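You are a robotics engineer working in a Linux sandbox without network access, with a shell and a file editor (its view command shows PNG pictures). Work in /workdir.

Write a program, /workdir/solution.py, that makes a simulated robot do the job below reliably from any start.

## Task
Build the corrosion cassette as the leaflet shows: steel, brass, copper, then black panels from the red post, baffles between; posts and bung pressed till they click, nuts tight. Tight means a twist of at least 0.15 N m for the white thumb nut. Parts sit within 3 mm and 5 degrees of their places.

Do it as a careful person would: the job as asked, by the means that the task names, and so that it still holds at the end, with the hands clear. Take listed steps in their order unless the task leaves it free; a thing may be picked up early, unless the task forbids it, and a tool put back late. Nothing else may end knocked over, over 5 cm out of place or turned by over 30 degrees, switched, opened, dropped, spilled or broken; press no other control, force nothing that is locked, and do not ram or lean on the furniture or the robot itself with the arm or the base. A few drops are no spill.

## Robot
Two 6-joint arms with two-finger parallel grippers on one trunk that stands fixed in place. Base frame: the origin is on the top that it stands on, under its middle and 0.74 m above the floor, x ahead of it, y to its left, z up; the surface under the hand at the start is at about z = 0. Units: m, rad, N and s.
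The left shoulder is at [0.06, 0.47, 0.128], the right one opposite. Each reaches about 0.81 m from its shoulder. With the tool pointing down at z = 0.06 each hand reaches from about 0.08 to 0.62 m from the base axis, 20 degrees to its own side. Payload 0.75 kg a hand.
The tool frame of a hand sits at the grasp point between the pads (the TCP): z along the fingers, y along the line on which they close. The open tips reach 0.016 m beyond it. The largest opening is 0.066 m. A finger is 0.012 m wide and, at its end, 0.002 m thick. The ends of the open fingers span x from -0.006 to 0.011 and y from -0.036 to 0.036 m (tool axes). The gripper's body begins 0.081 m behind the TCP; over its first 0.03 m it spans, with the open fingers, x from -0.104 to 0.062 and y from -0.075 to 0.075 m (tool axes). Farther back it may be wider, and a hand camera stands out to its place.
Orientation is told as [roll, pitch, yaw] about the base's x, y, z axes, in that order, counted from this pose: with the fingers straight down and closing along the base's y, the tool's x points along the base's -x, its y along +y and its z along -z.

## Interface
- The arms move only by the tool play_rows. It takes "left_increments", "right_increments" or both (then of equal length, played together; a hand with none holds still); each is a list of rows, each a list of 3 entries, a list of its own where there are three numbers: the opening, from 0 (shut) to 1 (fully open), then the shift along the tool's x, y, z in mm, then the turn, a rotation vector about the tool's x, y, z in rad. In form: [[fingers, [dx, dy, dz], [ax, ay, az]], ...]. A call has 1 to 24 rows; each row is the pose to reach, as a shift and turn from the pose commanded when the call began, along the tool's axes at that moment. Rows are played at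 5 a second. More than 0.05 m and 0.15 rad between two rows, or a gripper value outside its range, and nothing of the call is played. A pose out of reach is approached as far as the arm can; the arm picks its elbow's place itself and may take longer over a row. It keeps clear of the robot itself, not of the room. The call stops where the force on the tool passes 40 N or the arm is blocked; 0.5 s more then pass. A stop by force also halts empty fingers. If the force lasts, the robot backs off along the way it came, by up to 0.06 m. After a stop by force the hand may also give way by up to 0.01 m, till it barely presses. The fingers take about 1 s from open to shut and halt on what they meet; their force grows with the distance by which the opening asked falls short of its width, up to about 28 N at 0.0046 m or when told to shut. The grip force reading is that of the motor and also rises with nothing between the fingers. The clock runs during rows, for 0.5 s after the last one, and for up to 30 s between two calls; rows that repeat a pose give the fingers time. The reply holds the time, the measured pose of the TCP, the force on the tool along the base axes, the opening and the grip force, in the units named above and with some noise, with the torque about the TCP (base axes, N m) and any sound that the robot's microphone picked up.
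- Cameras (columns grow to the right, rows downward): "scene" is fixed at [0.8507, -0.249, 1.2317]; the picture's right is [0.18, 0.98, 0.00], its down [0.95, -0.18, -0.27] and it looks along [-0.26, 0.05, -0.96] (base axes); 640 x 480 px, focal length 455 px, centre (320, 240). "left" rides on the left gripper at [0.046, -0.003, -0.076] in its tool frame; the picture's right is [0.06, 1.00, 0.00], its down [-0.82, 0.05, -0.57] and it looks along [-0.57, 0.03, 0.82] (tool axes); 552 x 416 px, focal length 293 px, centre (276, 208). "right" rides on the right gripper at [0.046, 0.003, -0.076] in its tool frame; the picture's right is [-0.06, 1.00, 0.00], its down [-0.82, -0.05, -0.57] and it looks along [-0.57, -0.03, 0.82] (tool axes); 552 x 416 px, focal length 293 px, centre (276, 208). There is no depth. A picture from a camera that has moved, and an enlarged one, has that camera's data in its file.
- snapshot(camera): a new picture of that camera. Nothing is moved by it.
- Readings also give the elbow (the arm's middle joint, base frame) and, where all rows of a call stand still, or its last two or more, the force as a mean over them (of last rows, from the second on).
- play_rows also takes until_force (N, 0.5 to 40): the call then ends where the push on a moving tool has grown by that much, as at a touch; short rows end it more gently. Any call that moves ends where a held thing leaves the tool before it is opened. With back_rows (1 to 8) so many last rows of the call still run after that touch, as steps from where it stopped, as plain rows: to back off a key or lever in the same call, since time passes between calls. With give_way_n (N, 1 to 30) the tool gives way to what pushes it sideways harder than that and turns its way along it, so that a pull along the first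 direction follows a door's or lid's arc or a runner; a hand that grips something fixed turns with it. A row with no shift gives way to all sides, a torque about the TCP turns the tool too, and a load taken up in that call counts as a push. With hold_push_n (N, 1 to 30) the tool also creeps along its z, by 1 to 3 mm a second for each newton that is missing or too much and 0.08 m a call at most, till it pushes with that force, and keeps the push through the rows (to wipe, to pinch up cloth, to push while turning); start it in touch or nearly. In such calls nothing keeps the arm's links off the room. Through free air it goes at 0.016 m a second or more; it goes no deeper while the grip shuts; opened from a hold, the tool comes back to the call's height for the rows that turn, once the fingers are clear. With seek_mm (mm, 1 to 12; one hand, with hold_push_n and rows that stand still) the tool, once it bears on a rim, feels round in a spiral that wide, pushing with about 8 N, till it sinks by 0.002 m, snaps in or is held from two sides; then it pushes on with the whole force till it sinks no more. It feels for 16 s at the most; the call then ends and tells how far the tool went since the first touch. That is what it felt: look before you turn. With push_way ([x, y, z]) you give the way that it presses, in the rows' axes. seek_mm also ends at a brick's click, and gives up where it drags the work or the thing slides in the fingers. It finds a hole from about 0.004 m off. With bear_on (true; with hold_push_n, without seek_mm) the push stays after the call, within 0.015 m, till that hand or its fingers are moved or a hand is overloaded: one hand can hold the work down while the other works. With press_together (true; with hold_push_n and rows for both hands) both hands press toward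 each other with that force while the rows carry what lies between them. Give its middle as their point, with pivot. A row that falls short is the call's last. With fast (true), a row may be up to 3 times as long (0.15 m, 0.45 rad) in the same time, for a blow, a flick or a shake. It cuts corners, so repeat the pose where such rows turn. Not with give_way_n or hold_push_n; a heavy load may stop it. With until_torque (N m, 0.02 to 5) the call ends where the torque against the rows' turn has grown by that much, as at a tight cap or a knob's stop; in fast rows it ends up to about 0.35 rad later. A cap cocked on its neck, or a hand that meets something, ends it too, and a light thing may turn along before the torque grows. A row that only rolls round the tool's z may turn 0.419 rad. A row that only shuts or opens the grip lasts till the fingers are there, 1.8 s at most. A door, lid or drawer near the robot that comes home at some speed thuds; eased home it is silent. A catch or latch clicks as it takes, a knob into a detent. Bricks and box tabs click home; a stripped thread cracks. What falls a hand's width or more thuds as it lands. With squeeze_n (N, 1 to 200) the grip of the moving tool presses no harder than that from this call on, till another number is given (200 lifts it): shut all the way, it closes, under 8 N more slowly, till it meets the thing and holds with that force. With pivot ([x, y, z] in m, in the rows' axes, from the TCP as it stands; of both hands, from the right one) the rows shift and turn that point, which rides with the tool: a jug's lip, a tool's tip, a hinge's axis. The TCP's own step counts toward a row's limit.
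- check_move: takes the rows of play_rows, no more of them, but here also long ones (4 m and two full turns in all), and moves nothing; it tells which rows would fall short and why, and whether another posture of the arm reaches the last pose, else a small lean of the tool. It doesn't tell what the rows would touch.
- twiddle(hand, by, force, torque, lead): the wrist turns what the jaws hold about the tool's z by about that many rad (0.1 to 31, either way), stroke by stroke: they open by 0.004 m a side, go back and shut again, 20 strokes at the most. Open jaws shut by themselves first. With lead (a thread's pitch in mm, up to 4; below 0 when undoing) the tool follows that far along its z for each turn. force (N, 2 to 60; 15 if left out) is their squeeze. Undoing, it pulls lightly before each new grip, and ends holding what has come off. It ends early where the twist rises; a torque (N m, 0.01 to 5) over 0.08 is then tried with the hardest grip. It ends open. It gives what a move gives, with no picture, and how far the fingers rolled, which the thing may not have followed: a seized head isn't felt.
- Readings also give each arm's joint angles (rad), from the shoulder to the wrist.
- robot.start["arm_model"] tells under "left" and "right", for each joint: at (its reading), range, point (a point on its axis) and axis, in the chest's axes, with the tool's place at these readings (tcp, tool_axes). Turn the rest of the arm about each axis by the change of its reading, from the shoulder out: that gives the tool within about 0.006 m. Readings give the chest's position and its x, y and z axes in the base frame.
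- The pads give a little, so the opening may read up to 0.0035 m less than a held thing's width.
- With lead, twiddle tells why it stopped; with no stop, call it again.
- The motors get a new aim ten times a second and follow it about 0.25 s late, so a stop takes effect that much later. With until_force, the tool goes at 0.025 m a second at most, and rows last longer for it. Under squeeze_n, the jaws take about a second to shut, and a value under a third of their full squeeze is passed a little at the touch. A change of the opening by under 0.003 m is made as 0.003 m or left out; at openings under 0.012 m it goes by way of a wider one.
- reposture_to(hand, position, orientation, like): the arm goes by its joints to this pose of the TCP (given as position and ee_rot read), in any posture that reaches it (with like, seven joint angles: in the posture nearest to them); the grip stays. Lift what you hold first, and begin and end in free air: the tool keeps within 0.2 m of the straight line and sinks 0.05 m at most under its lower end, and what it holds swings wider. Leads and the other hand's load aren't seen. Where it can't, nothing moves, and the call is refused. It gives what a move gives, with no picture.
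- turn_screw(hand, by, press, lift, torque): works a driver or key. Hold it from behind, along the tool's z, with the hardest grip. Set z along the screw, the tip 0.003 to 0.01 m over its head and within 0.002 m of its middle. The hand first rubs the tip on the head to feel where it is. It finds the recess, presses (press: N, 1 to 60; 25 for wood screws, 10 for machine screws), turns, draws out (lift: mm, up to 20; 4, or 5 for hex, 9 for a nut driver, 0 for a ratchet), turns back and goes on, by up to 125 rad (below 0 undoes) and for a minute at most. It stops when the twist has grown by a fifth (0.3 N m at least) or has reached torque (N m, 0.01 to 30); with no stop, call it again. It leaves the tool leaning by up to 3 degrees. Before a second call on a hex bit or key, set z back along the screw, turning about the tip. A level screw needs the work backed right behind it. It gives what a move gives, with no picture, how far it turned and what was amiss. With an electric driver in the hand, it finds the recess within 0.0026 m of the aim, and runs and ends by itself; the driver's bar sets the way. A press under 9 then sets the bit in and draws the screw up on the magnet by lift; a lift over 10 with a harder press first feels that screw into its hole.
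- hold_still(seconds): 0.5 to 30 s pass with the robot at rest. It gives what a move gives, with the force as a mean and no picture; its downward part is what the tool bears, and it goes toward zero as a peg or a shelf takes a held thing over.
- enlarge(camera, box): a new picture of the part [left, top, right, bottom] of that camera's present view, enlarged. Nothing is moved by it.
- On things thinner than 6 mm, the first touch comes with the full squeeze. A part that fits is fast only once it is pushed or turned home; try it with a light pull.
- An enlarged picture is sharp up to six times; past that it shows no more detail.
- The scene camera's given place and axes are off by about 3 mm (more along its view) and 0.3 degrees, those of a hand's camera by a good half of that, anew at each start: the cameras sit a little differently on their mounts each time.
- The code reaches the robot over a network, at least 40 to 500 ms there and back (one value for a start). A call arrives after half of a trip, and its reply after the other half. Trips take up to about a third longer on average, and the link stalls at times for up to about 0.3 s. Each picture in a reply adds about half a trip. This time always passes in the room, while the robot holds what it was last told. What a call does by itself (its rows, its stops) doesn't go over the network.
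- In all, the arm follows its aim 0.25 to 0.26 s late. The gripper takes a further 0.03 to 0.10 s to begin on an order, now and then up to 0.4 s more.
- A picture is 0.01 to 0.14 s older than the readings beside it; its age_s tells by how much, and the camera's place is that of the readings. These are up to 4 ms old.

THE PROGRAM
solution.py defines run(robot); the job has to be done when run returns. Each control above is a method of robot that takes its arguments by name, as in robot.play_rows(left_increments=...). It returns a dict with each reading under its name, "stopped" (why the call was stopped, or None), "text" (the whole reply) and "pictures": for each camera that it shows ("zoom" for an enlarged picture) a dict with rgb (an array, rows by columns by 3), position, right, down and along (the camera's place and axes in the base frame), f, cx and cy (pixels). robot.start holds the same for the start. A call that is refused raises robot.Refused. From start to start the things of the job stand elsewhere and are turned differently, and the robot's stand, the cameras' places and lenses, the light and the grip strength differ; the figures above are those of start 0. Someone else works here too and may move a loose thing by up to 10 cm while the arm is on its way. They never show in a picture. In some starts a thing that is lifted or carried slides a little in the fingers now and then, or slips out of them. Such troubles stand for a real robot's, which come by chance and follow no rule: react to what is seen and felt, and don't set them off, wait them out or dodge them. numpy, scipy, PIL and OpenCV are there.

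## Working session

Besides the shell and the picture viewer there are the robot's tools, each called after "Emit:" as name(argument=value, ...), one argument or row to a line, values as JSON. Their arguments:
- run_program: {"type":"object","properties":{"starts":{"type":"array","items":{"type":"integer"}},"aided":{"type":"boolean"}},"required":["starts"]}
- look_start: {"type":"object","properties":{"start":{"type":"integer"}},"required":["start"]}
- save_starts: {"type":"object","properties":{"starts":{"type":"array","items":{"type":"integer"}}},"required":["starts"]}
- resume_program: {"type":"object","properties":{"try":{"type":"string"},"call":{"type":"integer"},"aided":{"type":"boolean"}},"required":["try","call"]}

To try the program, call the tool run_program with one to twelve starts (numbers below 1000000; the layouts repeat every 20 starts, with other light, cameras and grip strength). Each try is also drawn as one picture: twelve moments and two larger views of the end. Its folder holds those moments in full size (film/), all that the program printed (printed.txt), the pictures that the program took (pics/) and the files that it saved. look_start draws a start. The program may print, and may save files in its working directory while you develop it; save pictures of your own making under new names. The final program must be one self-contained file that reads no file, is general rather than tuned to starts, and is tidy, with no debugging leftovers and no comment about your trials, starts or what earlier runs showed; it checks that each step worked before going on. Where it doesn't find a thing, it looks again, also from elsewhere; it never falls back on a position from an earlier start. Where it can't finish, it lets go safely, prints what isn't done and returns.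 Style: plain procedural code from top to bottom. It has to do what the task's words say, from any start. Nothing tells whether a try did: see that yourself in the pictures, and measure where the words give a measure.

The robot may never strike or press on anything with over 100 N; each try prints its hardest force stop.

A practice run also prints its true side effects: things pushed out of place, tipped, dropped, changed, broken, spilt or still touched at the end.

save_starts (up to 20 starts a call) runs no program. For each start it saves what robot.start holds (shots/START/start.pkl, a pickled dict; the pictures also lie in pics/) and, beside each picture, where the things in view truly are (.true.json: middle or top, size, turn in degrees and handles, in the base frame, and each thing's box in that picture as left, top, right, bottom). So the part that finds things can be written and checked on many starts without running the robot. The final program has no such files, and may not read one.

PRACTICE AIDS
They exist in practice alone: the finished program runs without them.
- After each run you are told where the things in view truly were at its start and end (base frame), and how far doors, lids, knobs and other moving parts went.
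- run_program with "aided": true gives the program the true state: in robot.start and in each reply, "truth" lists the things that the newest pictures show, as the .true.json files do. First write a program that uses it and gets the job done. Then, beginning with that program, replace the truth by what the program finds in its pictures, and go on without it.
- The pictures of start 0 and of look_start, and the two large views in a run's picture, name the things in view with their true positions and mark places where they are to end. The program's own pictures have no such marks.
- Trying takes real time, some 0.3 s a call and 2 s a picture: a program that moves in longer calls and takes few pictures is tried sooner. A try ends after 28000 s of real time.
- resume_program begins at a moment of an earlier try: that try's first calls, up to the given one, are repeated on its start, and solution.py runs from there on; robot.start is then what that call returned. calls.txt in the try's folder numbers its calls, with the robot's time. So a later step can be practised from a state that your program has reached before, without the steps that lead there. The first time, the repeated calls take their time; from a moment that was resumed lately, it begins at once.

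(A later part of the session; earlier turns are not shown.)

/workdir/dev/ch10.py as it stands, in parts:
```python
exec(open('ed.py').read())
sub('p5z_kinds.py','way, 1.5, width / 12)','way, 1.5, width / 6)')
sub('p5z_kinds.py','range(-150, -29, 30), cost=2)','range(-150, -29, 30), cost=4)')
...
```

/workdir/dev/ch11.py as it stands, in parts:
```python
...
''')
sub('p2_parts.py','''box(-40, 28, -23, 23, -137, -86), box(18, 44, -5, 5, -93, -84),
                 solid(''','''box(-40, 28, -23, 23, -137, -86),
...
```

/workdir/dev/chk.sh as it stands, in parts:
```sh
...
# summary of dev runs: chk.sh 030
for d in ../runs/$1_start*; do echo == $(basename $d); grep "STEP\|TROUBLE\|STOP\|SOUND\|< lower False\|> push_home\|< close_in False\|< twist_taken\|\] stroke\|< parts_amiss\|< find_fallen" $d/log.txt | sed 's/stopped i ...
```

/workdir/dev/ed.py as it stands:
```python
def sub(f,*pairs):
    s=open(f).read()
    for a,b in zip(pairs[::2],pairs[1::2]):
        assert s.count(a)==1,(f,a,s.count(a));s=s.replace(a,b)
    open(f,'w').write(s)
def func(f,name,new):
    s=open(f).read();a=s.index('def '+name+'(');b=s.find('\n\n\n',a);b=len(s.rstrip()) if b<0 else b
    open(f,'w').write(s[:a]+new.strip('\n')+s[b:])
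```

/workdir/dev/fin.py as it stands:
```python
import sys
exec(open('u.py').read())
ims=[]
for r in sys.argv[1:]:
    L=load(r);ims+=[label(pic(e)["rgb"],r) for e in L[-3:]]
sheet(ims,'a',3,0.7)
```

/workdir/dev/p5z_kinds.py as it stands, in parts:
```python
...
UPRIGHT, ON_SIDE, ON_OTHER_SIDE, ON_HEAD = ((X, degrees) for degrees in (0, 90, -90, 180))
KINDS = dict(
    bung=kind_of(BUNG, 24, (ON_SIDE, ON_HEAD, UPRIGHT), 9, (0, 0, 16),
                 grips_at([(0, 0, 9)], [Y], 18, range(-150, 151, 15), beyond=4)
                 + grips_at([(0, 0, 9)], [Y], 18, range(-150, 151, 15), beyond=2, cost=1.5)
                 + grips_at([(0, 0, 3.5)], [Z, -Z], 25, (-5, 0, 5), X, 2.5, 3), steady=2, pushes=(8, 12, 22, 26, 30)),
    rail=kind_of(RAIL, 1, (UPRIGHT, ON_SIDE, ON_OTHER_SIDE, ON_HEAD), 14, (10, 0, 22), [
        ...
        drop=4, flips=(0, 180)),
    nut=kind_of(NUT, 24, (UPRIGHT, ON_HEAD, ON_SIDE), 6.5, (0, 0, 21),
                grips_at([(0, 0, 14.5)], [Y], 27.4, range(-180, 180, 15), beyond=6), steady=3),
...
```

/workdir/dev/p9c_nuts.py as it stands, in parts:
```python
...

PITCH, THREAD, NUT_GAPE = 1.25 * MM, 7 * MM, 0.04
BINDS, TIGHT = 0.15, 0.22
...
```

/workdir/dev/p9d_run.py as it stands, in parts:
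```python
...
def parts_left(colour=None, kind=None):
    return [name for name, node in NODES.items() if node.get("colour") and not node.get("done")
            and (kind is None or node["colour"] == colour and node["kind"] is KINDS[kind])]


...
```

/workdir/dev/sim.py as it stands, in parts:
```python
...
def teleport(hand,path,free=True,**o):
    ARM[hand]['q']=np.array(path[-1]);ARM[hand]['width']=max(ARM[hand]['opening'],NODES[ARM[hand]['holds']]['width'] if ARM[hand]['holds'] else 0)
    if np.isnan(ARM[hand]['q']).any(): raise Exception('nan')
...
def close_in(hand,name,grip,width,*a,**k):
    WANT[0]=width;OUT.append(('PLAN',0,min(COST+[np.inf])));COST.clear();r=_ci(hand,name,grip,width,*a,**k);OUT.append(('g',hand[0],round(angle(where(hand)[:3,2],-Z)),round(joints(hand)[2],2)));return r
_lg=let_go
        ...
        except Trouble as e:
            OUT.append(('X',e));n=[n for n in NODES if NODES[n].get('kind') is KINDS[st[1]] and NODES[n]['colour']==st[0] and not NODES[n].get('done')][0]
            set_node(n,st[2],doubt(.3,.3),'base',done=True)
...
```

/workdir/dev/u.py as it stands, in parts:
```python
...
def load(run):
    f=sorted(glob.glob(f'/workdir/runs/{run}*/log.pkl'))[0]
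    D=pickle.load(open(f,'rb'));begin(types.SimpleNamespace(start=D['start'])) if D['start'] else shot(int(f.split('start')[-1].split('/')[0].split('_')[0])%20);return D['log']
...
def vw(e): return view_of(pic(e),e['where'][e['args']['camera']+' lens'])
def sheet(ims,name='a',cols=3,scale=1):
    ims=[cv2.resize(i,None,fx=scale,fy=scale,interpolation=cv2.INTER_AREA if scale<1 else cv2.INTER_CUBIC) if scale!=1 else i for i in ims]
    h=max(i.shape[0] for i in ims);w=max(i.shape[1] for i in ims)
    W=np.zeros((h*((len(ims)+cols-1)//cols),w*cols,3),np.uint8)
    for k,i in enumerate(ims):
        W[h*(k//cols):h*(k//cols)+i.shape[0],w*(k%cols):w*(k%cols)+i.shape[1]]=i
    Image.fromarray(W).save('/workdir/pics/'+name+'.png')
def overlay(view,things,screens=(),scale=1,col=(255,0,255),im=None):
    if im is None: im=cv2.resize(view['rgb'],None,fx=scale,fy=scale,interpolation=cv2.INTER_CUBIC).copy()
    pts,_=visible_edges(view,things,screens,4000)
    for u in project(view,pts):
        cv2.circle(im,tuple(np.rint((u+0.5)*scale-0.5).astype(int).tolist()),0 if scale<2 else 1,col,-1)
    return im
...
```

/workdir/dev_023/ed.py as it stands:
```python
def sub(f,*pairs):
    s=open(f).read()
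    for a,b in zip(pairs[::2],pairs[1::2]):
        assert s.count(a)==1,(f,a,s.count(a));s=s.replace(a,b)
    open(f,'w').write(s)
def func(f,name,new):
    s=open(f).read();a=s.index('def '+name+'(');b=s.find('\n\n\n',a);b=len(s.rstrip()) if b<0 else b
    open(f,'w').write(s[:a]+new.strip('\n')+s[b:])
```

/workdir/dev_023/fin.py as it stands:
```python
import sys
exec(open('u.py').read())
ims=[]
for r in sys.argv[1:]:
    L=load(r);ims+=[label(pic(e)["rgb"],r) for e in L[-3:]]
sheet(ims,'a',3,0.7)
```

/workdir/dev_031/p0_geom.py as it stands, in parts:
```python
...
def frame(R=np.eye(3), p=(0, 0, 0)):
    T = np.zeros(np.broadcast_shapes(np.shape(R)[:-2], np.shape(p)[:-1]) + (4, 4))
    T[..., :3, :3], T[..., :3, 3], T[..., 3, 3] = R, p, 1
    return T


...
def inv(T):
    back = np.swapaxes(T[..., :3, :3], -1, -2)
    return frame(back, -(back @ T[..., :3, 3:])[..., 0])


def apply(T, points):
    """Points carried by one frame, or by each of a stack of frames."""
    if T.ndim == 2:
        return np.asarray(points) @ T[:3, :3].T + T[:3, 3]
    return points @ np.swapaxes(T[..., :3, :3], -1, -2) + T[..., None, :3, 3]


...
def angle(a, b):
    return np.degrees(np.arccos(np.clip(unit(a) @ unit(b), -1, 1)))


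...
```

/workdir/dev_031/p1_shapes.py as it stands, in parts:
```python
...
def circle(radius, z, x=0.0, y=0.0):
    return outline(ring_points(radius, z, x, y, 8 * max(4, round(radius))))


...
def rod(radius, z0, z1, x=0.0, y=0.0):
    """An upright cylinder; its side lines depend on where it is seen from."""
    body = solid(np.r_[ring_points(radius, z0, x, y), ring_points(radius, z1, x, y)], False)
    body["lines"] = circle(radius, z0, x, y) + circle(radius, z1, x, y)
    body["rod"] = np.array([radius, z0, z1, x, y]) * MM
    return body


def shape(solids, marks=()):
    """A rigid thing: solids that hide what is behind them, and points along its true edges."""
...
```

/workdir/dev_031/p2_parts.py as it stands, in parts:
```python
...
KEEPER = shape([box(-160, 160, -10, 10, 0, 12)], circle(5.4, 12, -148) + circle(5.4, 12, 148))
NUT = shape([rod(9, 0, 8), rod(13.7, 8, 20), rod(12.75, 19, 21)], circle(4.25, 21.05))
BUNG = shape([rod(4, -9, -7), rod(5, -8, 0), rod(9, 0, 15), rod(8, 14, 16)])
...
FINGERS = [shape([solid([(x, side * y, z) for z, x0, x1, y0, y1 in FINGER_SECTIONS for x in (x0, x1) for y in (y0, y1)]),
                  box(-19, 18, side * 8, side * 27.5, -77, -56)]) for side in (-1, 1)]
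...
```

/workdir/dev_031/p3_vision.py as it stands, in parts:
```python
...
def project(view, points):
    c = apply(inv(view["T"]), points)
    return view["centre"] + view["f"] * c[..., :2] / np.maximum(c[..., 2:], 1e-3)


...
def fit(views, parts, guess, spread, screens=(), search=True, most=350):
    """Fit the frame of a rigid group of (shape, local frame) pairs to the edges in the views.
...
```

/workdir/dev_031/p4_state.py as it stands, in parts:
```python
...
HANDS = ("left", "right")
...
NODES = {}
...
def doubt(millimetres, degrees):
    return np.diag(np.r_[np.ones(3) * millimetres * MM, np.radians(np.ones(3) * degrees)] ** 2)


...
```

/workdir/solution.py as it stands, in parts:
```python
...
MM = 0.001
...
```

```bash
cd /workdir/dev; python3 - <<'EOF'
exec(open('ed.py').read())
sub('sim.py',"OUT.append(('X',e));n=[n for n in NODES if NODES[n].get('kind') is KINDS[st[1]] and NODES[n]['colour']==st[0] and not NODES[n].get('done')][0]","OUT.append(('X',e));n=sorted(parts_left(*st[:2]),key=lambda n:NODES[n]['parent'] not in HANDS)[0]")
sub('sim.py',"OUT.append(('g',hand[0],","OUT.append(('g',hand[0]+(':'+name[:3]+name[-1] if name[:3] not in st[1] else ''),")
EOF
time python3 sim.py 13 bung,rail,nut
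```

```text
L13 bun[4]L:RAI145>43!the left hand has missed the bung! rai[11]L41>43 rai[3]!the left hand has missed the rail 2! nut[5]L58!the nut 2 does not go into its place! nut[4]L54>59!l30/130!  50 s
real	0m51.750s
user	0m50.519s
sys	0m0.951s
```

```bash
cd /workdir/dev; python3 - <<'EOF'
exec(open('ed.py').read())
sub('sim.py',"ARM[hand]['q']=np.array(path[-1]);","ARM[hand]['q']=np.array(path[-1])-NODES[hand+' joints']['offsets'];")
EOF
(time python3 sim.py 13 bung,rail,nut,post) > s1.txt 2>&1 & (time python3 sim.py 8,3,2 bung,rail,nut) > s2.txt 2>&1; wait; cat s1.txt s2.txt
```

```text
L13 bun[4]L:RAI145>45L50b.5>26R45>45 rai[4]L45>45 rai[3]L30>30 pos[6]L:REDT60R:REDT44>30 pos[0]L:GRET15>15 nut[5]L60>60!r30/120! nut[4]L54>60!l30/130!  85 s

real	1m26.768s
user	1m24.635s
sys	0m1.201s
L8 bun[19]L40b.6>25R45>45 rai[9]L16R41>45 rai[6]L30>30 nut[5]L12>15R15>15!r30/130! nut[1]L28>30!l30/110!  63 s
L3 bun[14]L44>45R45>45 rai[3]R30>30 rai[8]L30R13>30 nut[6]L27>30R15>15!r0/180! nut[1]L43>45!r30/70!  49 s
L2 bun[25]R45>45R20>25R45>45 rai[8]L45R20>30 rai[9]L30R57>30 nut[6]L27>30R30>30!r0/180! nut[1]L46>45!l30/90!  81 s

real	3m16.026s
user	3m11.158s
sys	0m2.526s
```

```bash
cd /workdir/dev; grep -n "STEP 1[78]" ../runs/031_start175/log.txt ../runs/031_start178/log.txt; awk '/STEP 18/{f=1} /STEP 19/{f=0} f' ../runs/031_start175/log.txt | grep -v "fit " | grep -v "^\[[0-9]*\] > twist" | cut -c1-130 | awk '{a[NR]=$0} END{for(i=1;i<=NR;i++) print a[i]}' | sed 's/stopped in//' | head -150
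```

```text
../runs/031_start175/log.txt:872:[762] STEP 17 white nut t 1421.5 real 1989
../runs/031_start175/log.txt:994:[923] STEP 18 white nut t 1781.0 real 2592
../runs/031_start178/log.txt:757:[638] STEP 17 white nut t 1148.0 real 1670
../runs/031_start178/log.txt:1011:[908] STEP 18 white nut t 1665.7 real 2514
[923] STEP 18 white nut t 1781.0 real 2592
[923] > take left nut 2  0.03 
[923] > close_in left nut 2  0.03
[926] > rule_out_lookalikes nut 2 
[926] < rule_out_lookalikes None [620.0, 350.0, 1.0] [-0.02, 0.01, 1.0] -106
[931] < close_in True tilt 31 bend 1.24 w 25.8 [-0.3, -0.1, 0.2]
[933] < take None tilt 31 bend 1.21 [9.4, -0.3, 22.9]
[933] > insert nut 2 
[943] > lower nut 2  
[948] < lower True [0.0, -0.1, 1.0] 0.5 tilt 31 bend 1.15
[952] < insert None [-0.1, -0.8, 1.2] 0.2
[952] > screw_down nut 2 
[952] stroke left 60 370 310
[960]   sweep 370 310 0.35 8.7
[967]   sweep 370 310 0.33 8.7
[973]   sweep 370 310 0.35 8.5
[981]   sweep 370 310 0.39 8.3
[989]   sweep 370 310 0.31 8.2
[998]   sweep 370 310 0.39 8.1
[1006]   sweep 370 310 0.34 7.8
[1015]   sweep 370 310 0.34 7.6
[1024]   sweep 370 310 0.36 7.4
[1032]   sweep 370 310 0.38 7.4
[1038]   sweep 370 310 0.31 7.1
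[1045]   sweep 370 310 0.37 6.8
[1054]   sweep 370 310 0.34 6.5
[1063]   sweep 370 310 0.37 6.4
[1072]   sweep 370 310 0.38 6.2
[1079]   sweep 370 310 0.37 6.0
[1086]   sweep 370 310 0.34 5.7
[1095]   sweep 370 310 0.35 5.6
[1101]   sweep 370 310 0.37 5.4
[1107]   sweep 370 310 0.35 5.1
[1114]   sweep 370 310 0.31 5.0
[1120]   sweep 370 310 0.37 4.7
[1127]   sweep 370 310 0.33 4.4
[1135]   sweep 370 310 0.39 4.3
[1143]   sweep 370 310 0.34 4.1
[1150]   sweep 370 310 0.33 3.9
[1158]   sweep 370 310 0.37 3.7
[1167]   sweep 370 310 0.38 3.5
[1174]   sweep 370 310 0.36 3.3
[1180]   sweep 370 310 0.37 3.0
[1188]   sweep 370 310 0.38 2.9
[1194]   sweep 370 310 0.34 2.7
[1201]   sweep 370 310 0.41 2.5
[1210]   sweep 370 310 0.35 2.3
[1218]   sweep 370 310 0.38 2.1
[1227]   sweep 370 310 0.43 1.9
[1234]   sweep 370 310 0.49 1.7
[1240] STOP  row 5 (left hand): the torque grew by the amount asked; the commanded pose is now the measured one
[1240]   sweep 370 310 -0.49 1.5
[1248]   sweep 370 366 0.3 1.4
[1249]   sweep 366 362 0.36 1.4
[1250]   sweep 362 358 0.36 1.4
[1251]   sweep 358 354 0.33 1.4
[1252]   sweep 354 350 0.35 1.4
[1256]   sweep 370 366 0.32 1.4
[1257]   sweep 366 362 0.44 1.4
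[1258]   sweep 362 358 0.47 1.4
[1259]   sweep 358 354 0.48 1.4
[1260]   sweep 354 350 0.47 1.4
[1261] < twist_taken 0.13
[1265] STOP  row 6 (left hand): the torque grew by the amount asked; the commanded pose is now the measured one
[1265]   sweep 370 310 -0.45 1.4
[1272]   sweep 370 366 0.31 1.4
[1273]   sweep 366 362 0.36 1.4
[1274]   sweep 362 358 0.36 1.4
[1275]   sweep 358 354 0.38 1.4
[1276]   sweep 354 350 0.25 1.4
[1280]   sweep 370 366 0.48 1.4
[1281]   sweep 366 362 0.58 1.4
[1282]   sweep 362 358 0.51 1.4
[1283]   sweep 358 354 0.45 1.4
[1284]   sweep 354 350 0.43 1.4
[1285] < twist_taken 0.22
[1288]   sweep 370 310 0.43 1.4
[1293] STOP  row 6 (left hand): the torque grew by the amount asked; the commanded pose is now the measured one
[1293]   sweep 370 310 -0.37 1.4
[1299]   sweep 370 366 0.32 1.3
[1300]   sweep 366 362 0.35 1.3
[1301]   sweep 362 358 0.35 1.3
[1302]   sweep 358 354 0.38 1.3
[1303]   sweep 354 350 0.24 1.3
[1307]   sweep 370 366 0.33 1.3
[1308]   sweep 366 362 0.53 1.3
[1309]   sweep 362 358 0.55 1.3
[1310]   sweep 358 354 0.44 1.3
[1311]   sweep 354 350 0.43 1.3
[1312] < twist_taken 0.2
[1315]   sweep 370 310 0.31 1.3
[1321] STOP  row 3 (left hand): the torque grew by the amount asked; the commanded pose is now the measured one
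[1321]   sweep 370 310 -0.42 1.4
[1327]   sweep 370 366 0.31 1.4
[1328]   sweep 366 362 0.37 1.4
[1329]   sweep 362 358 0.21 1.4
[1330]   sweep 358 354 0.35 1.4
[1331]   sweep 354 350 0.35 1.4
[1336]   sweep 370 366 0.46 1.4
[1337]   sweep 366 362 0.58 1.4
[1338]   sweep 362 358 0.59 1.4
[1339]   sweep 358 354 0.54 1.4
[1340]   sweep 354 350 0.48 1.4
[1341] < twist_taken 0.24
[1342] > do_step purple tag 
```

```bash
cd /workdir/dev; awk '/STEP 18/{f=1} /STEP 19/{f=0} f' ../runs/031_start178/log.txt | grep -v "fit " | cut -c1-130 | head -70; rm -f ../pics/a.png; python3 fin.py 031_start175 031_start177 031_start178
```

```text
[908] STEP 18 white nut t 1665.7 real 2514
[908] > take left nut 1  0.03 
[908] > close_in left nut 1  0.03
[911] > rule_out_lookalikes nut 1 
[911] < rule_out_lookalikes None [576.0, 123.0, 0.0] [0.01, 0.04, 1.0] -37
[916] < close_in True tilt 31 bend 1.07 w 26.2 [0.1, 0.1, 0.5]
[918] < take None tilt 30 bend 1.03 [9.2, 0.6, 23.6]
[918] > insert nut 1 
[928] > lower nut 1  
[934] < lower False [1.2, 1.1, 13.3] 0.3 tilt 32 bend 1.24
[937] > lower nut 1  
[946] < lower True [-0.3, 0.3, 1.0] 0.5 tilt 33 bend 1.26
[950] < insert None [-0.6, 0.2, 1.4] 0.7
[950] > screw_down nut 1 
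[950] stroke left 15 660 520
[958]   sweep 660 520 0.09 9.6
[965]   sweep 660 520 0.13 9.1
[971]   sweep 660 520 0.14 8.7
[976]   sweep 660 520 0.1 8.3
[981]   sweep 660 520 0.1 7.8
[986]   sweep 660 520 0.12 7.4
[991]   sweep 660 520 0.13 7.0
[996]   sweep 660 520 0.1 6.5
[1001]   sweep 660 520 0.13 6.0
[1010]   sweep 660 520 0.11 5.6
[1015]   sweep 660 520 0.13 5.0
[1021]   sweep 660 520 0.12 4.6
[1026]   sweep 660 520 0.1 4.1
[1031]   sweep 660 520 0.14 3.6
[1036]   sweep 660 520 0.12 3.1
[1043] STOP stopped in row 12 (left hand): the torque grew by the amount asked; the commanded pose is now the measured one
[1043]   sweep 660 520 -0.22 2.5
[1046] > twist_taken left nut 1   24
[1049]   sweep 660 656 0.04 2.2
[1050]   sweep 656 652 -0.04 2.2
[1051]   sweep 652 648 0.05 2.2
[1052]   sweep 648 644 0.03 2.2
[1053]   sweep 644 640 0.04 2.2
[1057]   sweep 660 656 0.13 2.2
[1058]   sweep 656 652 0.08 2.2
[1059]   sweep 652 648 0.26 2.2
[1060]   sweep 648 644 0.39 2.2
[1061] < twist_taken 0.35
[1062] > do_step purple tag 
```

View /workdir/pics/a.png

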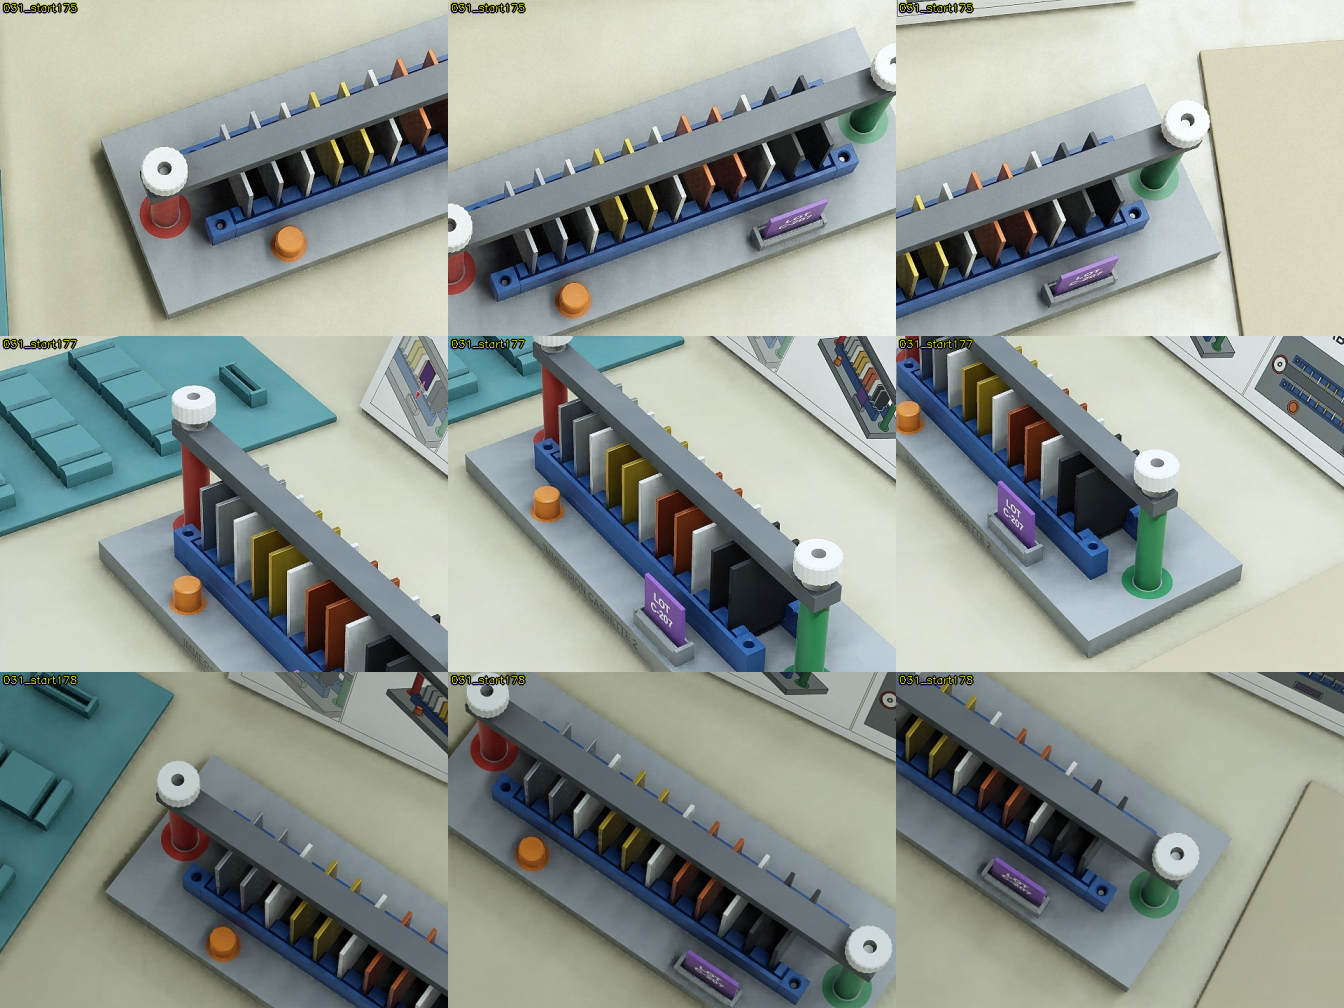

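```bash
cd /workdir/dev; awk '/STEP 17/{f=1} /STEP 18/{f=0} f' ../runs/031_start178/log.txt | cut -c1-130 | grep -v "fit .* \(base\|board\|rack\|keeper\)" | head -130
```

```text
[638] STEP 17 white nut t 1148.0 real 1670
[638] > take left nut 2  0.03 
[638] > close_in left nut 2  0.03
[641]   fit left nut 2 True 0.8 236 [2.8, -0.6, 0.6] [0.1, -2.7, -0.2]
[641] > rule_out_lookalikes nut 2 
[641] < rule_out_lookalikes None [467.0, 323.0, 6.0] [-0.01, 0.0, 1.0] -25
[645] < close_in True tilt 61 bend 1.92 w 26.9 [0.6, -1.1, -0.4]
[647]   fit left nut 2 True 0.86 182 [-0.4, 1.6, 0.4] [0.0, 0.4, -0.6]
[647] < take None tilt 61 bend 1.91 [16.6, 0.8, 15.4]
[647] > insert nut 2 
[651]   fit right nut 2 True 0.93 242 [1.0, -0.1, 1.1] [1.5, 0.3, 0.5]
[652]   fit left nut 2 True 0.82 161 [-0.0, 0.5, -2.3] [-1.1, -0.3, -0.5]
[655]   fit right nut 2 True 0.92 242 [0.1, -0.1, 1.8] [0.3, 0.1, 0.0]
[656]   STRAY from 0.6
[656]   fit left nut 2 True 0.84 161 [-0.2, 0.3, 1.4] [-0.5, -0.3, -0.1]
[656] > lower nut 2  
[664]   fit right nut 2 True 0.89 259 [-0.1, 0.1, 2.3] [4.7, 3.0, 1.0]
[665]   fit left nut 2 True 0.81 236 [-2.0, 1.1, -1.0] [-1.2, 0.5, -0.7]
[668]   fit right nut 2 True 0.9 256 [0.3, -0.4, 1.2] [1.7, 1.2, 0.3]
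[669]   fit left nut 2 True 0.8 199 [-1.1, 0.5, -1.4] [-1.3, 0.1, -0.7]
[669] < lower True [0.1, -0.8, 2.6] 0.7 tilt 67 bend 0.70
[672]   fit right nut 2 True 0.88 287 [0.1, -2.2, 9.5] [0.0, -0.5, -0.0]
[673]   fit left nut 2 True 0.74 245 [1.0, 0.1, -1.8] [-1.3, -1.3, -0.0]
[673] < insert None [0.3, -1.1, 3.3] 0.1
[673] > push_home nut 2 
[678]   fit right nut 2 True 0.78 289 [-0.2, 0.2, 0.7] [0.3, 0.1, 0.0]
[681] > bear_down right nut 2 
[684] < bear_down None 3
[688]   fit right nut 2 True 0.79 291 [-0.3, 0.3, 0.5] [0.4, 0.4, -0.0]
[688] < push_home None [-0.0, -0.7, 3.9] 0.6
[688] > push_home nut 2 
[690]   fit right nut 2 True 0.82 287 [0.6, 0.7, 0.0] [-0.5, 0.2, 0.0]
[693] > bear_down right nut 2 
[696] < bear_down None 3
[700]   fit right nut 2 True 0.81 289 [0.3, 0.2, 0.4] [-0.4, 0.2, 0.0]
[700] < push_home None [0.6, -0.0, 4.2] 0.6
[700] > take right nut 2  0.03 
[700] > close_in right nut 2  0.03
[703]   fit right nut 2 True 0.84 301 [0.1, 0.4, -0.8] [-0.3, 0.1, 0.0]
[706] < close_in True tilt 1 bend 1.27 w 25.9 [0.4, -0.1, -0.2]
[708]   fit right nut 2 True 0.79 269 [-0.2, -0.2, -1.0] [-0.3, 0.1, 0.0]
[708] < take None tilt 1 bend 1.18 [3.0, -0.0, 25.3]
[708] > insert nut 2 
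[714]   fit left nut 2 True 0.89 235 [0.4, -0.2, 0.8] [0.1, 0.3, 0.0]
[715]   fit right nut 2 True 0.89 257 [-0.8, -0.7, -0.0] [0.0, -0.3, -0.0]
[717]   fit left nut 2 True 0.93 230 [0.8, 0.4, 0.5] [0.1, -0.0, -0.0]
[718]   fit right nut 2 True 0.9 256 [-0.1, -0.1, 0.3] [0.1, -0.1, -0.0]
[718] > lower nut 2  
[724]   fit left nut 2 True 0.89 235 [0.1, 0.1, 0.8] [-0.5, 1.1, 0.0]
[725]   fit right nut 2 True 0.97 257 [-0.2, -0.4, -0.2] [0.2, -0.2, -0.0]
[725] < lower True [0.3, 0.3, 2.6] 1.1 tilt 0 bend 1.28
[728]   fit left nut 2 True 0.82 296 [2.1, 1.4, 4.2] [-0.4, -0.3, -0.0]
[729]   fit right nut 2 True 0.81 299 [-1.2, -1.1, -0.4] [0.1, -0.3, 0.0]
[729] < insert None [0.6, 0.6, 3.3] 1.2
[729] > push_home nut 2 
[732]   fit right nut 2 True 0.81 291 [-1.0, -1.5, 0.2] [0.7, -0.7, 0.1]
[735] > bear_down right nut 2 
[738] < bear_down None 3
[742]   fit right nut 2 True 0.83 289 [-0.2, -0.6, 0.9] [1.1, -0.8, 0.0]
[742] < push_home None [-0.3, -0.7, 3.7] 0.7
[742] > push_home nut 2 
[746]   fit right nut 2 True 0.82 286 [-0.4, 0.1, -0.1] [-0.2, -0.4, -0.0]
[750] > bear_down right nut 2 
[753] < bear_down None 3
[757]   fit right nut 2 True 0.83 292 [-0.2, -0.0, 0.3] [-0.1, -0.3, 0.0]
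[757] < push_home None [-0.8, -0.7, 3.9] 1.0
[757] > push_home nut 2 
[760]   fit right nut 2 True 0.81 287 [0.8, 1.2, 0.1] [-0.7, 0.7, -0.1]
[763] > bear_down right nut 2 
[766] < bear_down None 3
[770]   fit right nut 2 True 0.79 289 [0.2, 0.6, 0.4] [-0.6, 0.5, -0.0]
[770] < push_home None [-0.1, 0.6, 4.1] 0.6
[770] > take right nut 2  0.03 
[770] > close_in right nut 2  0.03
[774]   fit right nut 2 True 0.83 310 [-0.0, -1.6, -1.0] [1.1, -0.3, 0.1]
[777] < close_in True tilt 0 bend 1.29 w 25.9 [0.4, 0.1, -0.5]
[779]   fit right nut 2 True 0.76 281 [0.4, -0.4, -0.7] [-0.1, -0.1, 0.0]
[779] < take None tilt 0 bend 1.19 [3.7, -0.5, 24.7]
[779] > insert nut 2 
[784]   fit left nut 2 True 0.89 236 [0.3, 1.9, 0.5] [-1.3, 1.5, -0.0]
[785]   fit right nut 2 True 0.8 254 [-0.8, -1.6, -0.7] [0.7, -0.7, -0.0]
[787]   fit left nut 2 True 0.84 213 [0.0, 0.4, 0.2] [-0.6, 0.1, -0.0]
[788]   fit right nut 2 True 0.77 262 [-0.0, -0.2, 0.1] [0.2, -0.2, -0.0]
[788] > lower nut 2  
[792]   fit left nut 2 True 0.88 218 [0.3, 0.4, 0.9] [-0.9, 0.5, -0.0]
[793]   fit right nut 2 True 0.75 261 [-0.0, -0.7, -0.3] [0.3, -0.2, -0.0]
[793] < lower True [-0.7, -0.5, 1.4] 0.8 tilt 2 bend 1.29
[796]   fit left nut 2 True 0.75 293 [2.1, 2.6, 4.0] [-0.3, 0.3, -0.0]
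[797]   fit right nut 2 True 0.87 296 [-1.1, -2.2, -1.0] [1.3, -1.0, 0.0]
[797] < insert None [-0.4, -0.1, 2.1] 0.5
[797] > screw_down nut 2 
[797] stroke right 0 720 540
[801]   fit right nut 2 True 0.87 275 [-1.2, -0.0, 2.0] [0.2, -0.4, -0.0]
[805]   sweep 720 540 0.05 10.8
[809]   fit right nut 2 True 0.89 235 [-0.2, -0.1, -1.1] [0.0, -0.0, 0.0]
[813]   sweep 720 540 0.07 9.4
[817]   fit right nut 2 True 0.87 230 [-0.2, -0.0, -0.3] [0.1, -0.0, 0.0]
[821]   sweep 720 540 0.1 8.6
[825]   fit right nut 2 True 0.88 232 [-0.0, 0.1, -0.2] [0.1, -0.0, -0.0]
[828]   sweep 720 540 0.03 7.9
[832]   fit right nut 2 True 0.89 221 [0.0, 0.0, 0.2] [0.0, -0.1, -0.0]
[835]   sweep 720 540 0.04 7.4
[839]   fit right nut 2 True 0.88 237 [0.1, -0.0, -0.1] [0.0, -0.0, 0.0]
[844]   sweep 720 540 0.06 6.7
[848]   fit right nut 2 True 0.86 230 [0.1, -0.0, -0.1] [0.0, -0.0, 0.0]
[851]   sweep 720 540 0.05 6.1
[855]   fit right nut 2 True 0.87 229 [0.1, -0.0, 0.1] [0.0, 0.0, 0.0]
[858]   sweep 720 540 0.03 5.5
[862]   fit right nut 2 True 0.87 230 [0.1, 0.1, 0.1] [0.0, 0.0, -0.0]
[865]   sweep 720 540 0.04 5.0
[869]   fit right nut 2 True 0.86 230 [0.2, 0.0, 0.1] [0.1, 0.0, -0.0]
[872]   sweep 720 540 0.05 4.4
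[876]   fit right nut 2 True 0.87 236 [0.2, -0.1, 0.1] [-0.0, 0.1, 0.0]
[879]   sweep 720 540 0.02 3.9
[883]   fit right nut 2 True 0.88 229 [0.3, -0.0, 0.1] [0.0, -0.1, 0.0]
[886]   sweep 720 540 0.16 3.4
[890]   fit right nut 2 True 0.87 233 [0.2, -0.0, 0.2] [0.0, -0.0, 0.0]
[892] STOP stopped in row 3 (right hand): the torque grew by the amount asked; the commanded pose is now the measured one
[892]   sweep 720 540 -0.21 2.9
[895]   fit right nut 2 True 0.87 228 [0.2, -0.1, -0.0] [0.0, -0.0, 0.0]
[895] > twist_taken right nut 2   24
[898]   sweep 720 716 0.01 3.0
[899]   sweep 716 712 0.03 3.0
[900]   sweep 712 708 0.02 3.0
[901]   sweep 708 704 0.01 3.0
[902]   sweep 704 700 0.0 3.0
[905]   sweep 720 716 0.06 3.0
[906]   sweep 716 712 0.3 3.0
[907] < twist_taken 0.29
[908] > do_step white nut 
```

```bash
cd /workdir/dev; for d in ../runs/02[349]_start* ../runs/03*_start*; do awk -v n=$(basename $d) '/> screw_down/{s=1;first="";cnt=0;tot=0;tw=""} s&&/stroke/{st=$3" "$4} s&&/  sweep/{if($3-$4>10){if(first=="")first=$6;cnt++;tot+=$3-$4};last=$6} s&&/< twist_taken/{tw=tw" "$4} /> do_step/{if(s)print n,st,"first",first,"last",last,"strokes",cnt,"turns",tot/360,"tw",tw;s=0}' $d/log.txt; done
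```

```text
029_start160 right 0 first 10.1 last 2.1 strokes 13 turns 6.5 tw  0.33
029_start160 left 30 first 9.5 last 1.3 strokes 19 turns 6.33333 tw  0.29
029_start161 right 0 first 10.7 last 2.5 strokes 13 turns 6.5 tw  0.31
029_start161 left 45 first 8.5 last 1.2 strokes 31 turns 6.02778 tw  0.23
029_start164 right 30 first 8.9 last 1.4 strokes 25 turns 6.25 tw  0.33
029_start164 left 0 first 9.6 last 1.1 strokes 13 turns 6.5 tw  0.25
029_start167 right 15 first 9.9 last 1.3 strokes 15 turns 6.25 tw  0.32
029_start167 left 0 first 9.3 last -1.7 strokes 14 turns 7 tw  -0.04 0.32
030_start170 right 0 first 11.3 last 3.4 strokes 13 turns 6.5 tw  0.31
030_start170 left 30 first 8.6 last 0.4 strokes 20 turns 6.66667 tw 
030_start170 left 30 first  last 0.7 strokes 0 turns 0 tw  0.25
030_start172 right 30 first 8.8 last 1.1 strokes 25 turns 6.25 tw  0.3
030_start172 left 15 first 9.5 last 1.3 strokes 16 turns 6.66667 tw  0.33
030_start174 right 30 first 8.2 last 0.6 strokes 20 turns 6.11111 tw  0.29
030_start174 left 0 first 9.9 last 1.4 strokes 13 turns 6.5 tw  0.36
030_start176 right 0 first 10.9 last 2.7 strokes 12 turns 6 tw  0.33
030_start176 left 30 first 8.9 last 0.7 strokes 20 turns 6.11111 tw  0.32
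031_start175 right 0 first 11.1 last 2.4 strokes 13 turns 6.5 tw  0.36
031_start175 left 60 first 8.7 last 1.4 strokes 43 turns 7.16667 tw  0.13 0.22 0.2 0.24
031_start177 right 30 first 8.7 last 0.9 strokes 16 turns 6.22222 tw  0.29
031_start177 left 15 first 9.9 last 1.5 strokes 13 turns 6.5 tw  0.38
031_start178 right 0 first 10.8 last 3.0 strokes 13 turns 6.5 tw  0.29
031_start178 left 15 first 9.6 last 2.2 strokes 16 turns 6.22222 tw  0.35
```

```bash
cd /workdir/dev; sed -n '/^def fit(/,/^def [a-z_]*(/p' p3_vision.py | head -70; sed -n '/^def try_fit/,/^def aim_camera/p' p7_look.py
```

```text
def fit(views, parts, guess, spread, screens=(), search=True, most=350):
    """Fit the frame of a rigid group of (shape, local frame) pairs to the edges in the views.

    spread is the covariance of the guess, as a step in its own axes. Returns the frame, the
    information that the edges gave, the share of them that was found and their number."""
    values, vectors = np.linalg.eigh(spread)
    root = vectors * np.sqrt(np.maximum(values, 1e-12))
    T, z, left = guess, np.zeros(6), np.eye(6)
    share, count = 0.0, 0
    for stage in range(5):
        things = [(form, T @ local) for form, local in parts]
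        rows = []
        for view in views:
            points, ways = visible_edges(view, things, screens, most)
            if len(points) < 4:
                continue
            rates = edge_profiles(view, points, ways, T, 7)[2] @ root
            doubt = np.percentile(np.linalg.norm(rates @ left, axis=1), 80)
            reach = np.clip(2.5 * doubt, 7, 70)
            strength, offsets, _, pixels = edge_profiles(view, points, ways, T, reach)
            pitch = np.full(len(points), offsets[1] - offsets[0])
            rows.append(edge_peaks(strength, offsets) + (rates, pitch, votes(pixels, ways)))
        if not rows:
            return guess, np.zeros((6, 6)), 0.0, 0
        where, weight, rates, pitch, trust = (np.concatenate(column) for column in zip(*rows))
        boost = min(len(pitch), 60) / trust.sum()
        dz = np.zeros(6)
        if search and stage < 2:
            grid = np.arange(-16, 17)
            table = (weight[:, :, None] * np.exp(-0.5 * ((where / pitch[:, None])[:, :, None] - grid) ** 2)).max(1)
            pool = RANDOM.normal(size=(2500, 6)) @ left.T
            pool[0] = 0
            for size in (0.4, 0.25, 0.15, 0.08, 0):
                slots = np.clip(np.rint(pool @ (rates / pitch[:, None]).T).astype(int) + 16, 0, 32)
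                score = 2 * boost * table[np.arange(len(pitch)), slots] @ trust - 0.5 * ((z + pool) ** 2).sum(1)
                best = pool[np.argsort(-score)[:30]]
                pool = np.r_[best, np.repeat(best, 25, 0) + size * RANDOM.normal(size=(750, 6)) @ left.T]
            dz = best[0]
        for width in (2.5, 2.0, 1.6, 1.6, 1.6) if stage < 4 else (1.6, 1.6, 1.6):
            miss = where - (rates @ dz)[:, None]
            near = weight * np.exp(-0.5 * (miss / (width * pitch[:, None])) ** 2)
            total = near.sum(1)
            pull = (near * miss).sum(1) / (total + 1e-9)
            sure = min(boost, 1) * trust * total / (total + 0.15) / (1.2 * pitch) ** 2
            knowledge = (rates * sure[:, None]).T @ rates + np.eye(6)
            dz = dz + np.linalg.solve(knowledge, rates.T @ (sure * pull) - z - dz)
        share, count = float(np.average(near.max(1) > 0.15, weights=trust)), len(pitch)
        z = z + dz
        T = guess @ frame_of(root @ z)
        left = np.linalg.cholesky(np.linalg.inv(knowledge) * 9 + np.eye(6) * 0.3 ** (2 * stage + 2))
    back = np.linalg.inv(root)
    return T, back.T @ (knowledge - np.eye(6)) @ back, share, count
def try_fit(name, view, spread=0, parts=None, screens=None):
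    """Fit a thing to a picture without believing it yet."""
    lens = refresh(view)["camera"] + " lens"
    names, parts = ([name], parts) if parts else group_of(name)
    prior = 2 * spread_against(name, lens) + doubt(0.5, 0.2) + spread
    screens = screens_for(view["camera"], names) if screens is None else screens
    T, information, share, count = fit([view], parts, where(name), prior, screens)
    step = step_of(inv(where(name)) @ T)
    return dict(name=name, lens=lens, T=T, step=step, information=information, share=share, count=count,
                pull=(information + np.linalg.inv(prior)) @ step)


def believe(found, floor=doubt(0.12, 0.08)):
    """Take a fit into the belief; no picture is trusted to better than about a tenth of a millimetre."""
    soften = np.linalg.inv(np.eye(6) + found["information"] @ floor)
    learn(sway_against(found["name"], found["lens"]), soften @ found["information"], soften @ found["pull"])


def measure(name, view, least=None, stray=None):
    """Measure a thing in a picture: True if it is there, False if not, None if it is out of sight.

    If it fits badly where it should be, it is looked for as far off as it may have strayed or the arm may have bent."""
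    bent = 5 * FLEX * (view["camera"] in HANDS and NODES[name]["parent"] != view["camera"])
    found = try_fit(name, view)
    least = least or (0.5 if NODES[name]["form"] is NUT else 0.7)
    if found["count"] < 25:
        return None
    for size in (0.1, 1) if stray is not None else ():
        if found["share"] < least + 0.15:
            farther = try_fit(name, view, size * (stray + bent))
            better = farther["share"] > max(least, found["share"]) + 0.06 + 4 / found["count"]
            if better and farther["count"] > 0.5 * found["count"]:
                loosen(name, size * stray)
                loosen(view["camera"] if bent.any() else name, size * bent)
                found = farther
    if found["share"] >= least:
        believe(found)
    return found["share"] >= least


def corners_of(name):
    return apply(where(name), NODES[name]["form"]["corners"])


def learn_lens(hand):
    """The open fingertips show where the lens sits on its hand."""
    parts = [(form, inv(where(hand)) @ T) for form, T in finger_things(hand, FINGERTIPS)]
    found = try_fit(hand, take_picture(hand), parts=parts, screens=[])
    if found["share"] > 0.75:
        believe(found)


def sight(hand, tool, groups, screens):
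    """How much of each group of points a hand's camera would see from a tool frame; the worst seen counts most."""
    view = dict(plain_view(hand), T=tool @ NODES[hand + " lens"]["T"])
    own = [(form, tool @ inv(where(hand)) @ T) for form, T in finger_things(hand)]
    points = np.concatenate(groups)
    seen = inside(view, project(view, points), 15) & ((points - view["T"][:3, 3]) @ view["T"][:3, 2] > 0.03)
    seen[seen] = ~hidden(points[seen], view["T"][:3, 3], own, 3 * MM)
    seen[seen] = ~hidden(points[seen], view["T"][:3, 3], screens)
    shares = [part.mean() for part in np.split(seen, np.cumsum([len(group) for group in groups])[:-1])]
    return (np.min(shares) + np.mean(shares)) / 2


def aim_camera(hand, groups, distance, liking, but=(), content=0.0):
```

```bash
cd /workdir/dev; cat > d16.py <<'EOF'
exec(open('/workdir/dev/u.py').read())
import re
forms={'old':NUT,
 'r14':shape([rod(9, 0, 8), rod(14, 8, 20), rod(13, 19, 21)], circle(4.25, 21.05)),
 'r14z':shape([rod(9, 0, 8), rod(14, 8, 21), rod(13, 20, 22)], circle(4.35, 22.05)),
 'r13.7z':shape([rod(9, 0, 8), rod(13.7, 8, 21), rod(12.75, 20, 22)], circle(4.25, 22.05)),
 }
data=[]
for run in ['029_start160','029_start161','030_start170','030_start176','031_start175','031_start177','031_start178']:
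    L=load(run);txt=open(glob.glob(f'/workdir/runs/{run}*/log.txt')[0]).read()
    for m in re.finditer(r'\[(\d+)\] > twist_taken (\w+) (nut \d)',txt):
        k=int(m[1]);hand,name=m[2],m[3]
        ks=[e['n'] for e in L[k-8:k+1] if e['pics'] and any(f['name']==name for f in e['fits'])]
        if not ks: continue
        e=L[ks[-1]];v=vw(e)
        fb=[f for f in e['fits'] if f['name']=='base'];fn=[f for f in e['fits'] if f['name']==name][-1]
        B=inv(v['T'])@e['where']['base']
        if fb and fb[0]['count']>25: B=fb[0]['rel']
        v['T']=np.eye(4)
        H=inv(e['where'][hand+' lens'])@e['where'][hand]
        scr=[(form,H@frame(p=side*e['arm'][hand]['width']/2*Y)) for form,side in zip(FINGERS,(-1,1))]
        s=f"{run} {hand} tilt {angle(e['where'][hand][:3,2],-Z):.0f}"
        for n,form in forms.items():
            T,_,sh,c=fit([v],[(form,np.eye(4))],fn['rel'],doubt([1,1,2],0.3),scr,most=600)
            r=inv(B)@T
            s+=f" | {n} {abs(r[0,3])*1e3-148:.1f} {r[1,3]*1e3:.1f} z {r[2,3]*1e3-99:.1f} sh {sh:.2f}"
        print(s,flush=True);data.append((v,fn['rel'],B))
ims=[]
for v,T,B in data[:12]:
    u=project(v,apply(T,[[0,0,.012]]))[0];im=overlay(v,[(NUT,T)],scale=2);x,y=(u*2).astype(int)
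    ims.append(im[max(0,y-200):y+200,max(0,x-200):x+200])
sheet(ims,'a',4)
EOF
rm -f ../pics/a.png; python3 d16.py
```

```text
029_start160 right tilt 0 | old 0.5 0.2 z 1.4 sh 0.86 | r14 -0.3 0.2 z -0.2 sh 0.86 | r14z -0.4 0.2 z -1.2 sh 0.86 | r13.7z 0.4 0.2 z 0.4 sh 0.86
029_start160 left tilt 30 | old -0.3 0.4 z 0.3 sh 0.91 | r14 0.2 -0.4 z -0.3 sh 0.92 | r14z 0.7 -1.0 z -1.6 sh 0.87 | r13.7z -0.6 0.9 z -0.4 sh 0.76
029_start161 right tilt 0 | old 1.3 0.1 z 2.2 sh 0.78 | r14 0.5 0.1 z 0.7 sh 0.78 | r14z 0.2 0.1 z -0.6 sh 0.78 | r13.7z 1.0 0.1 z 0.9 sh 0.79
029_start161 left tilt 45 | old -0.2 0.9 z 1.2 sh 0.94 | r14 -0.0 0.4 z 1.0 sh 0.96 | r14z 0.7 -1.3 z -0.3 sh 0.87 | r13.7z -0.4 1.2 z 0.2 sh 0.87
030_start170 right tilt 0 | old 1.2 0.6 z 2.8 sh 0.80 | r14 0.3 0.6 z 1.2 sh 0.81 | r14z 0.1 0.6 z 0.0 sh 0.81 | r13.7z 0.9 0.6 z 1.6 sh 0.78
030_start170 left tilt 30 | old 0.0 -0.1 z -0.4 sh 0.91 | r14 0.4 -1.2 z -1.6 sh 0.89 | r14z 0.8 -1.9 z -3.0 sh 0.85 | r13.7z -0.2 0.4 z -1.1 sh 0.84
030_start176 right tilt 0 | old 0.7 0.6 z 1.8 sh 0.81 | r14 -0.1 0.5 z 0.4 sh 0.81 | r14z -0.4 0.5 z -1.0 sh 0.79 | r13.7z 0.4 0.6 z 0.6 sh 0.80
030_start176 left tilt 30 | old -0.3 0.5 z 0.6 sh 0.96 | r14 -0.0 -0.1 z 0.2 sh 0.94 | r14z 0.4 -1.1 z -1.2 sh 0.90 | r13.7z -0.5 1.1 z -0.1 sh 0.81
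031_start175 right tilt 0 | old 1.0 0.4 z 1.8 sh 0.85 | r14 0.2 0.4 z 0.4 sh 0.86 | r14z -0.1 0.3 z -1.0 sh 0.84 | r13.7z 0.6 0.4 z 0.4 sh 0.82
031_start175 left tilt 59 | old 0.1 0.2 z 1.3 sh 0.97 | r14 -0.9 0.1 z 0.1 sh 0.97 | r14z -0.8 0.1 z -0.9 sh 0.94 | r13.7z 0.2 0.2 z 0.5 sh 0.92
031_start175 left tilt 59 | old 0.1 0.2 z 1.4 sh 0.97 | r14 -0.8 0.1 z 0.1 sh 0.98 | r14z -0.8 0.1 z -0.8 sh 0.94 | r13.7z 0.2 0.2 z 0.6 sh 0.93
031_start175 left tilt 60 | old 0.1 0.2 z 1.3 sh 0.95 | r14 -0.8 0.1 z 0.0 sh 0.96 | r14z -0.7 0.1 z -0.8 sh 0.91 | r13.7z 0.4 0.2 z 0.6 sh 0.95
031_start175 left tilt 60 | old 0.3 0.4 z 1.3 sh 0.97 | r14 -0.7 0.3 z 0.0 sh 0.97 | r14z -0.7 0.3 z -1.0 sh 0.94 | r13.7z 0.4 0.4 z 0.5 sh 0.92
031_start177 right tilt 30 | old 1.0 -0.0 z 0.8 sh 0.90 | r14 0.5 0.2 z 0.4 sh 0.85 | r14z -0.4 0.4 z -1.0 sh 0.84 | r13.7z -0.5 0.2 z -0.9 sh 0.77
031_start177 left tilt 15 | old -0.2 0.6 z 0.9 sh 0.92 | r14 0.7 -0.1 z -0.3 sh 0.92 | r14z 0.7 -0.1 z -1.3 sh 0.85 | r13.7z -0.5 0.7 z 0.1 sh 0.88
031_start178 right tilt 0 | old 0.8 0.1 z 2.3 sh 0.87 | r14 0.0 0.1 z 0.8 sh 0.86 | r14z -0.3 0.1 z -0.6 sh 0.87 | r13.7z 0.5 0.1 z 0.9 sh 0.85
031_start178 left tilt 15 | old -0.3 0.8 z 1.3 sh 0.95 | r14 0.3 -0.0 z 0.3 sh 0.92 | r14z 0.6 -0.5 z -1.1 sh 0.91 | r13.7z -0.1 0.6 z 0.1 sh 0.88
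```

```bash
cd /workdir/dev; python3 - <<'EOF'
exec(open('ed.py').read())
sub('p2_parts.py','rod(13.7, 8, 20), rod(12.75, 19, 21)','rod(14, 8, 20), rod(13, 19, 21)')
sub('p5z_kinds.py','(UPRIGHT, ON_HEAD, ON_SIDE), 6.5,','(UPRIGHT, ON_HEAD, ON_SIDE), 6,')
sub('p9c_nuts.py','1.25 * MM, 7 * MM, 0.04','1.25 * MM, 7.5 * MM, 0.04')
EOF
python3 lint.py; python3 go.py None; cp ../solution.py ../dev_032
```

```text
unused ['run']
2523 lines
```

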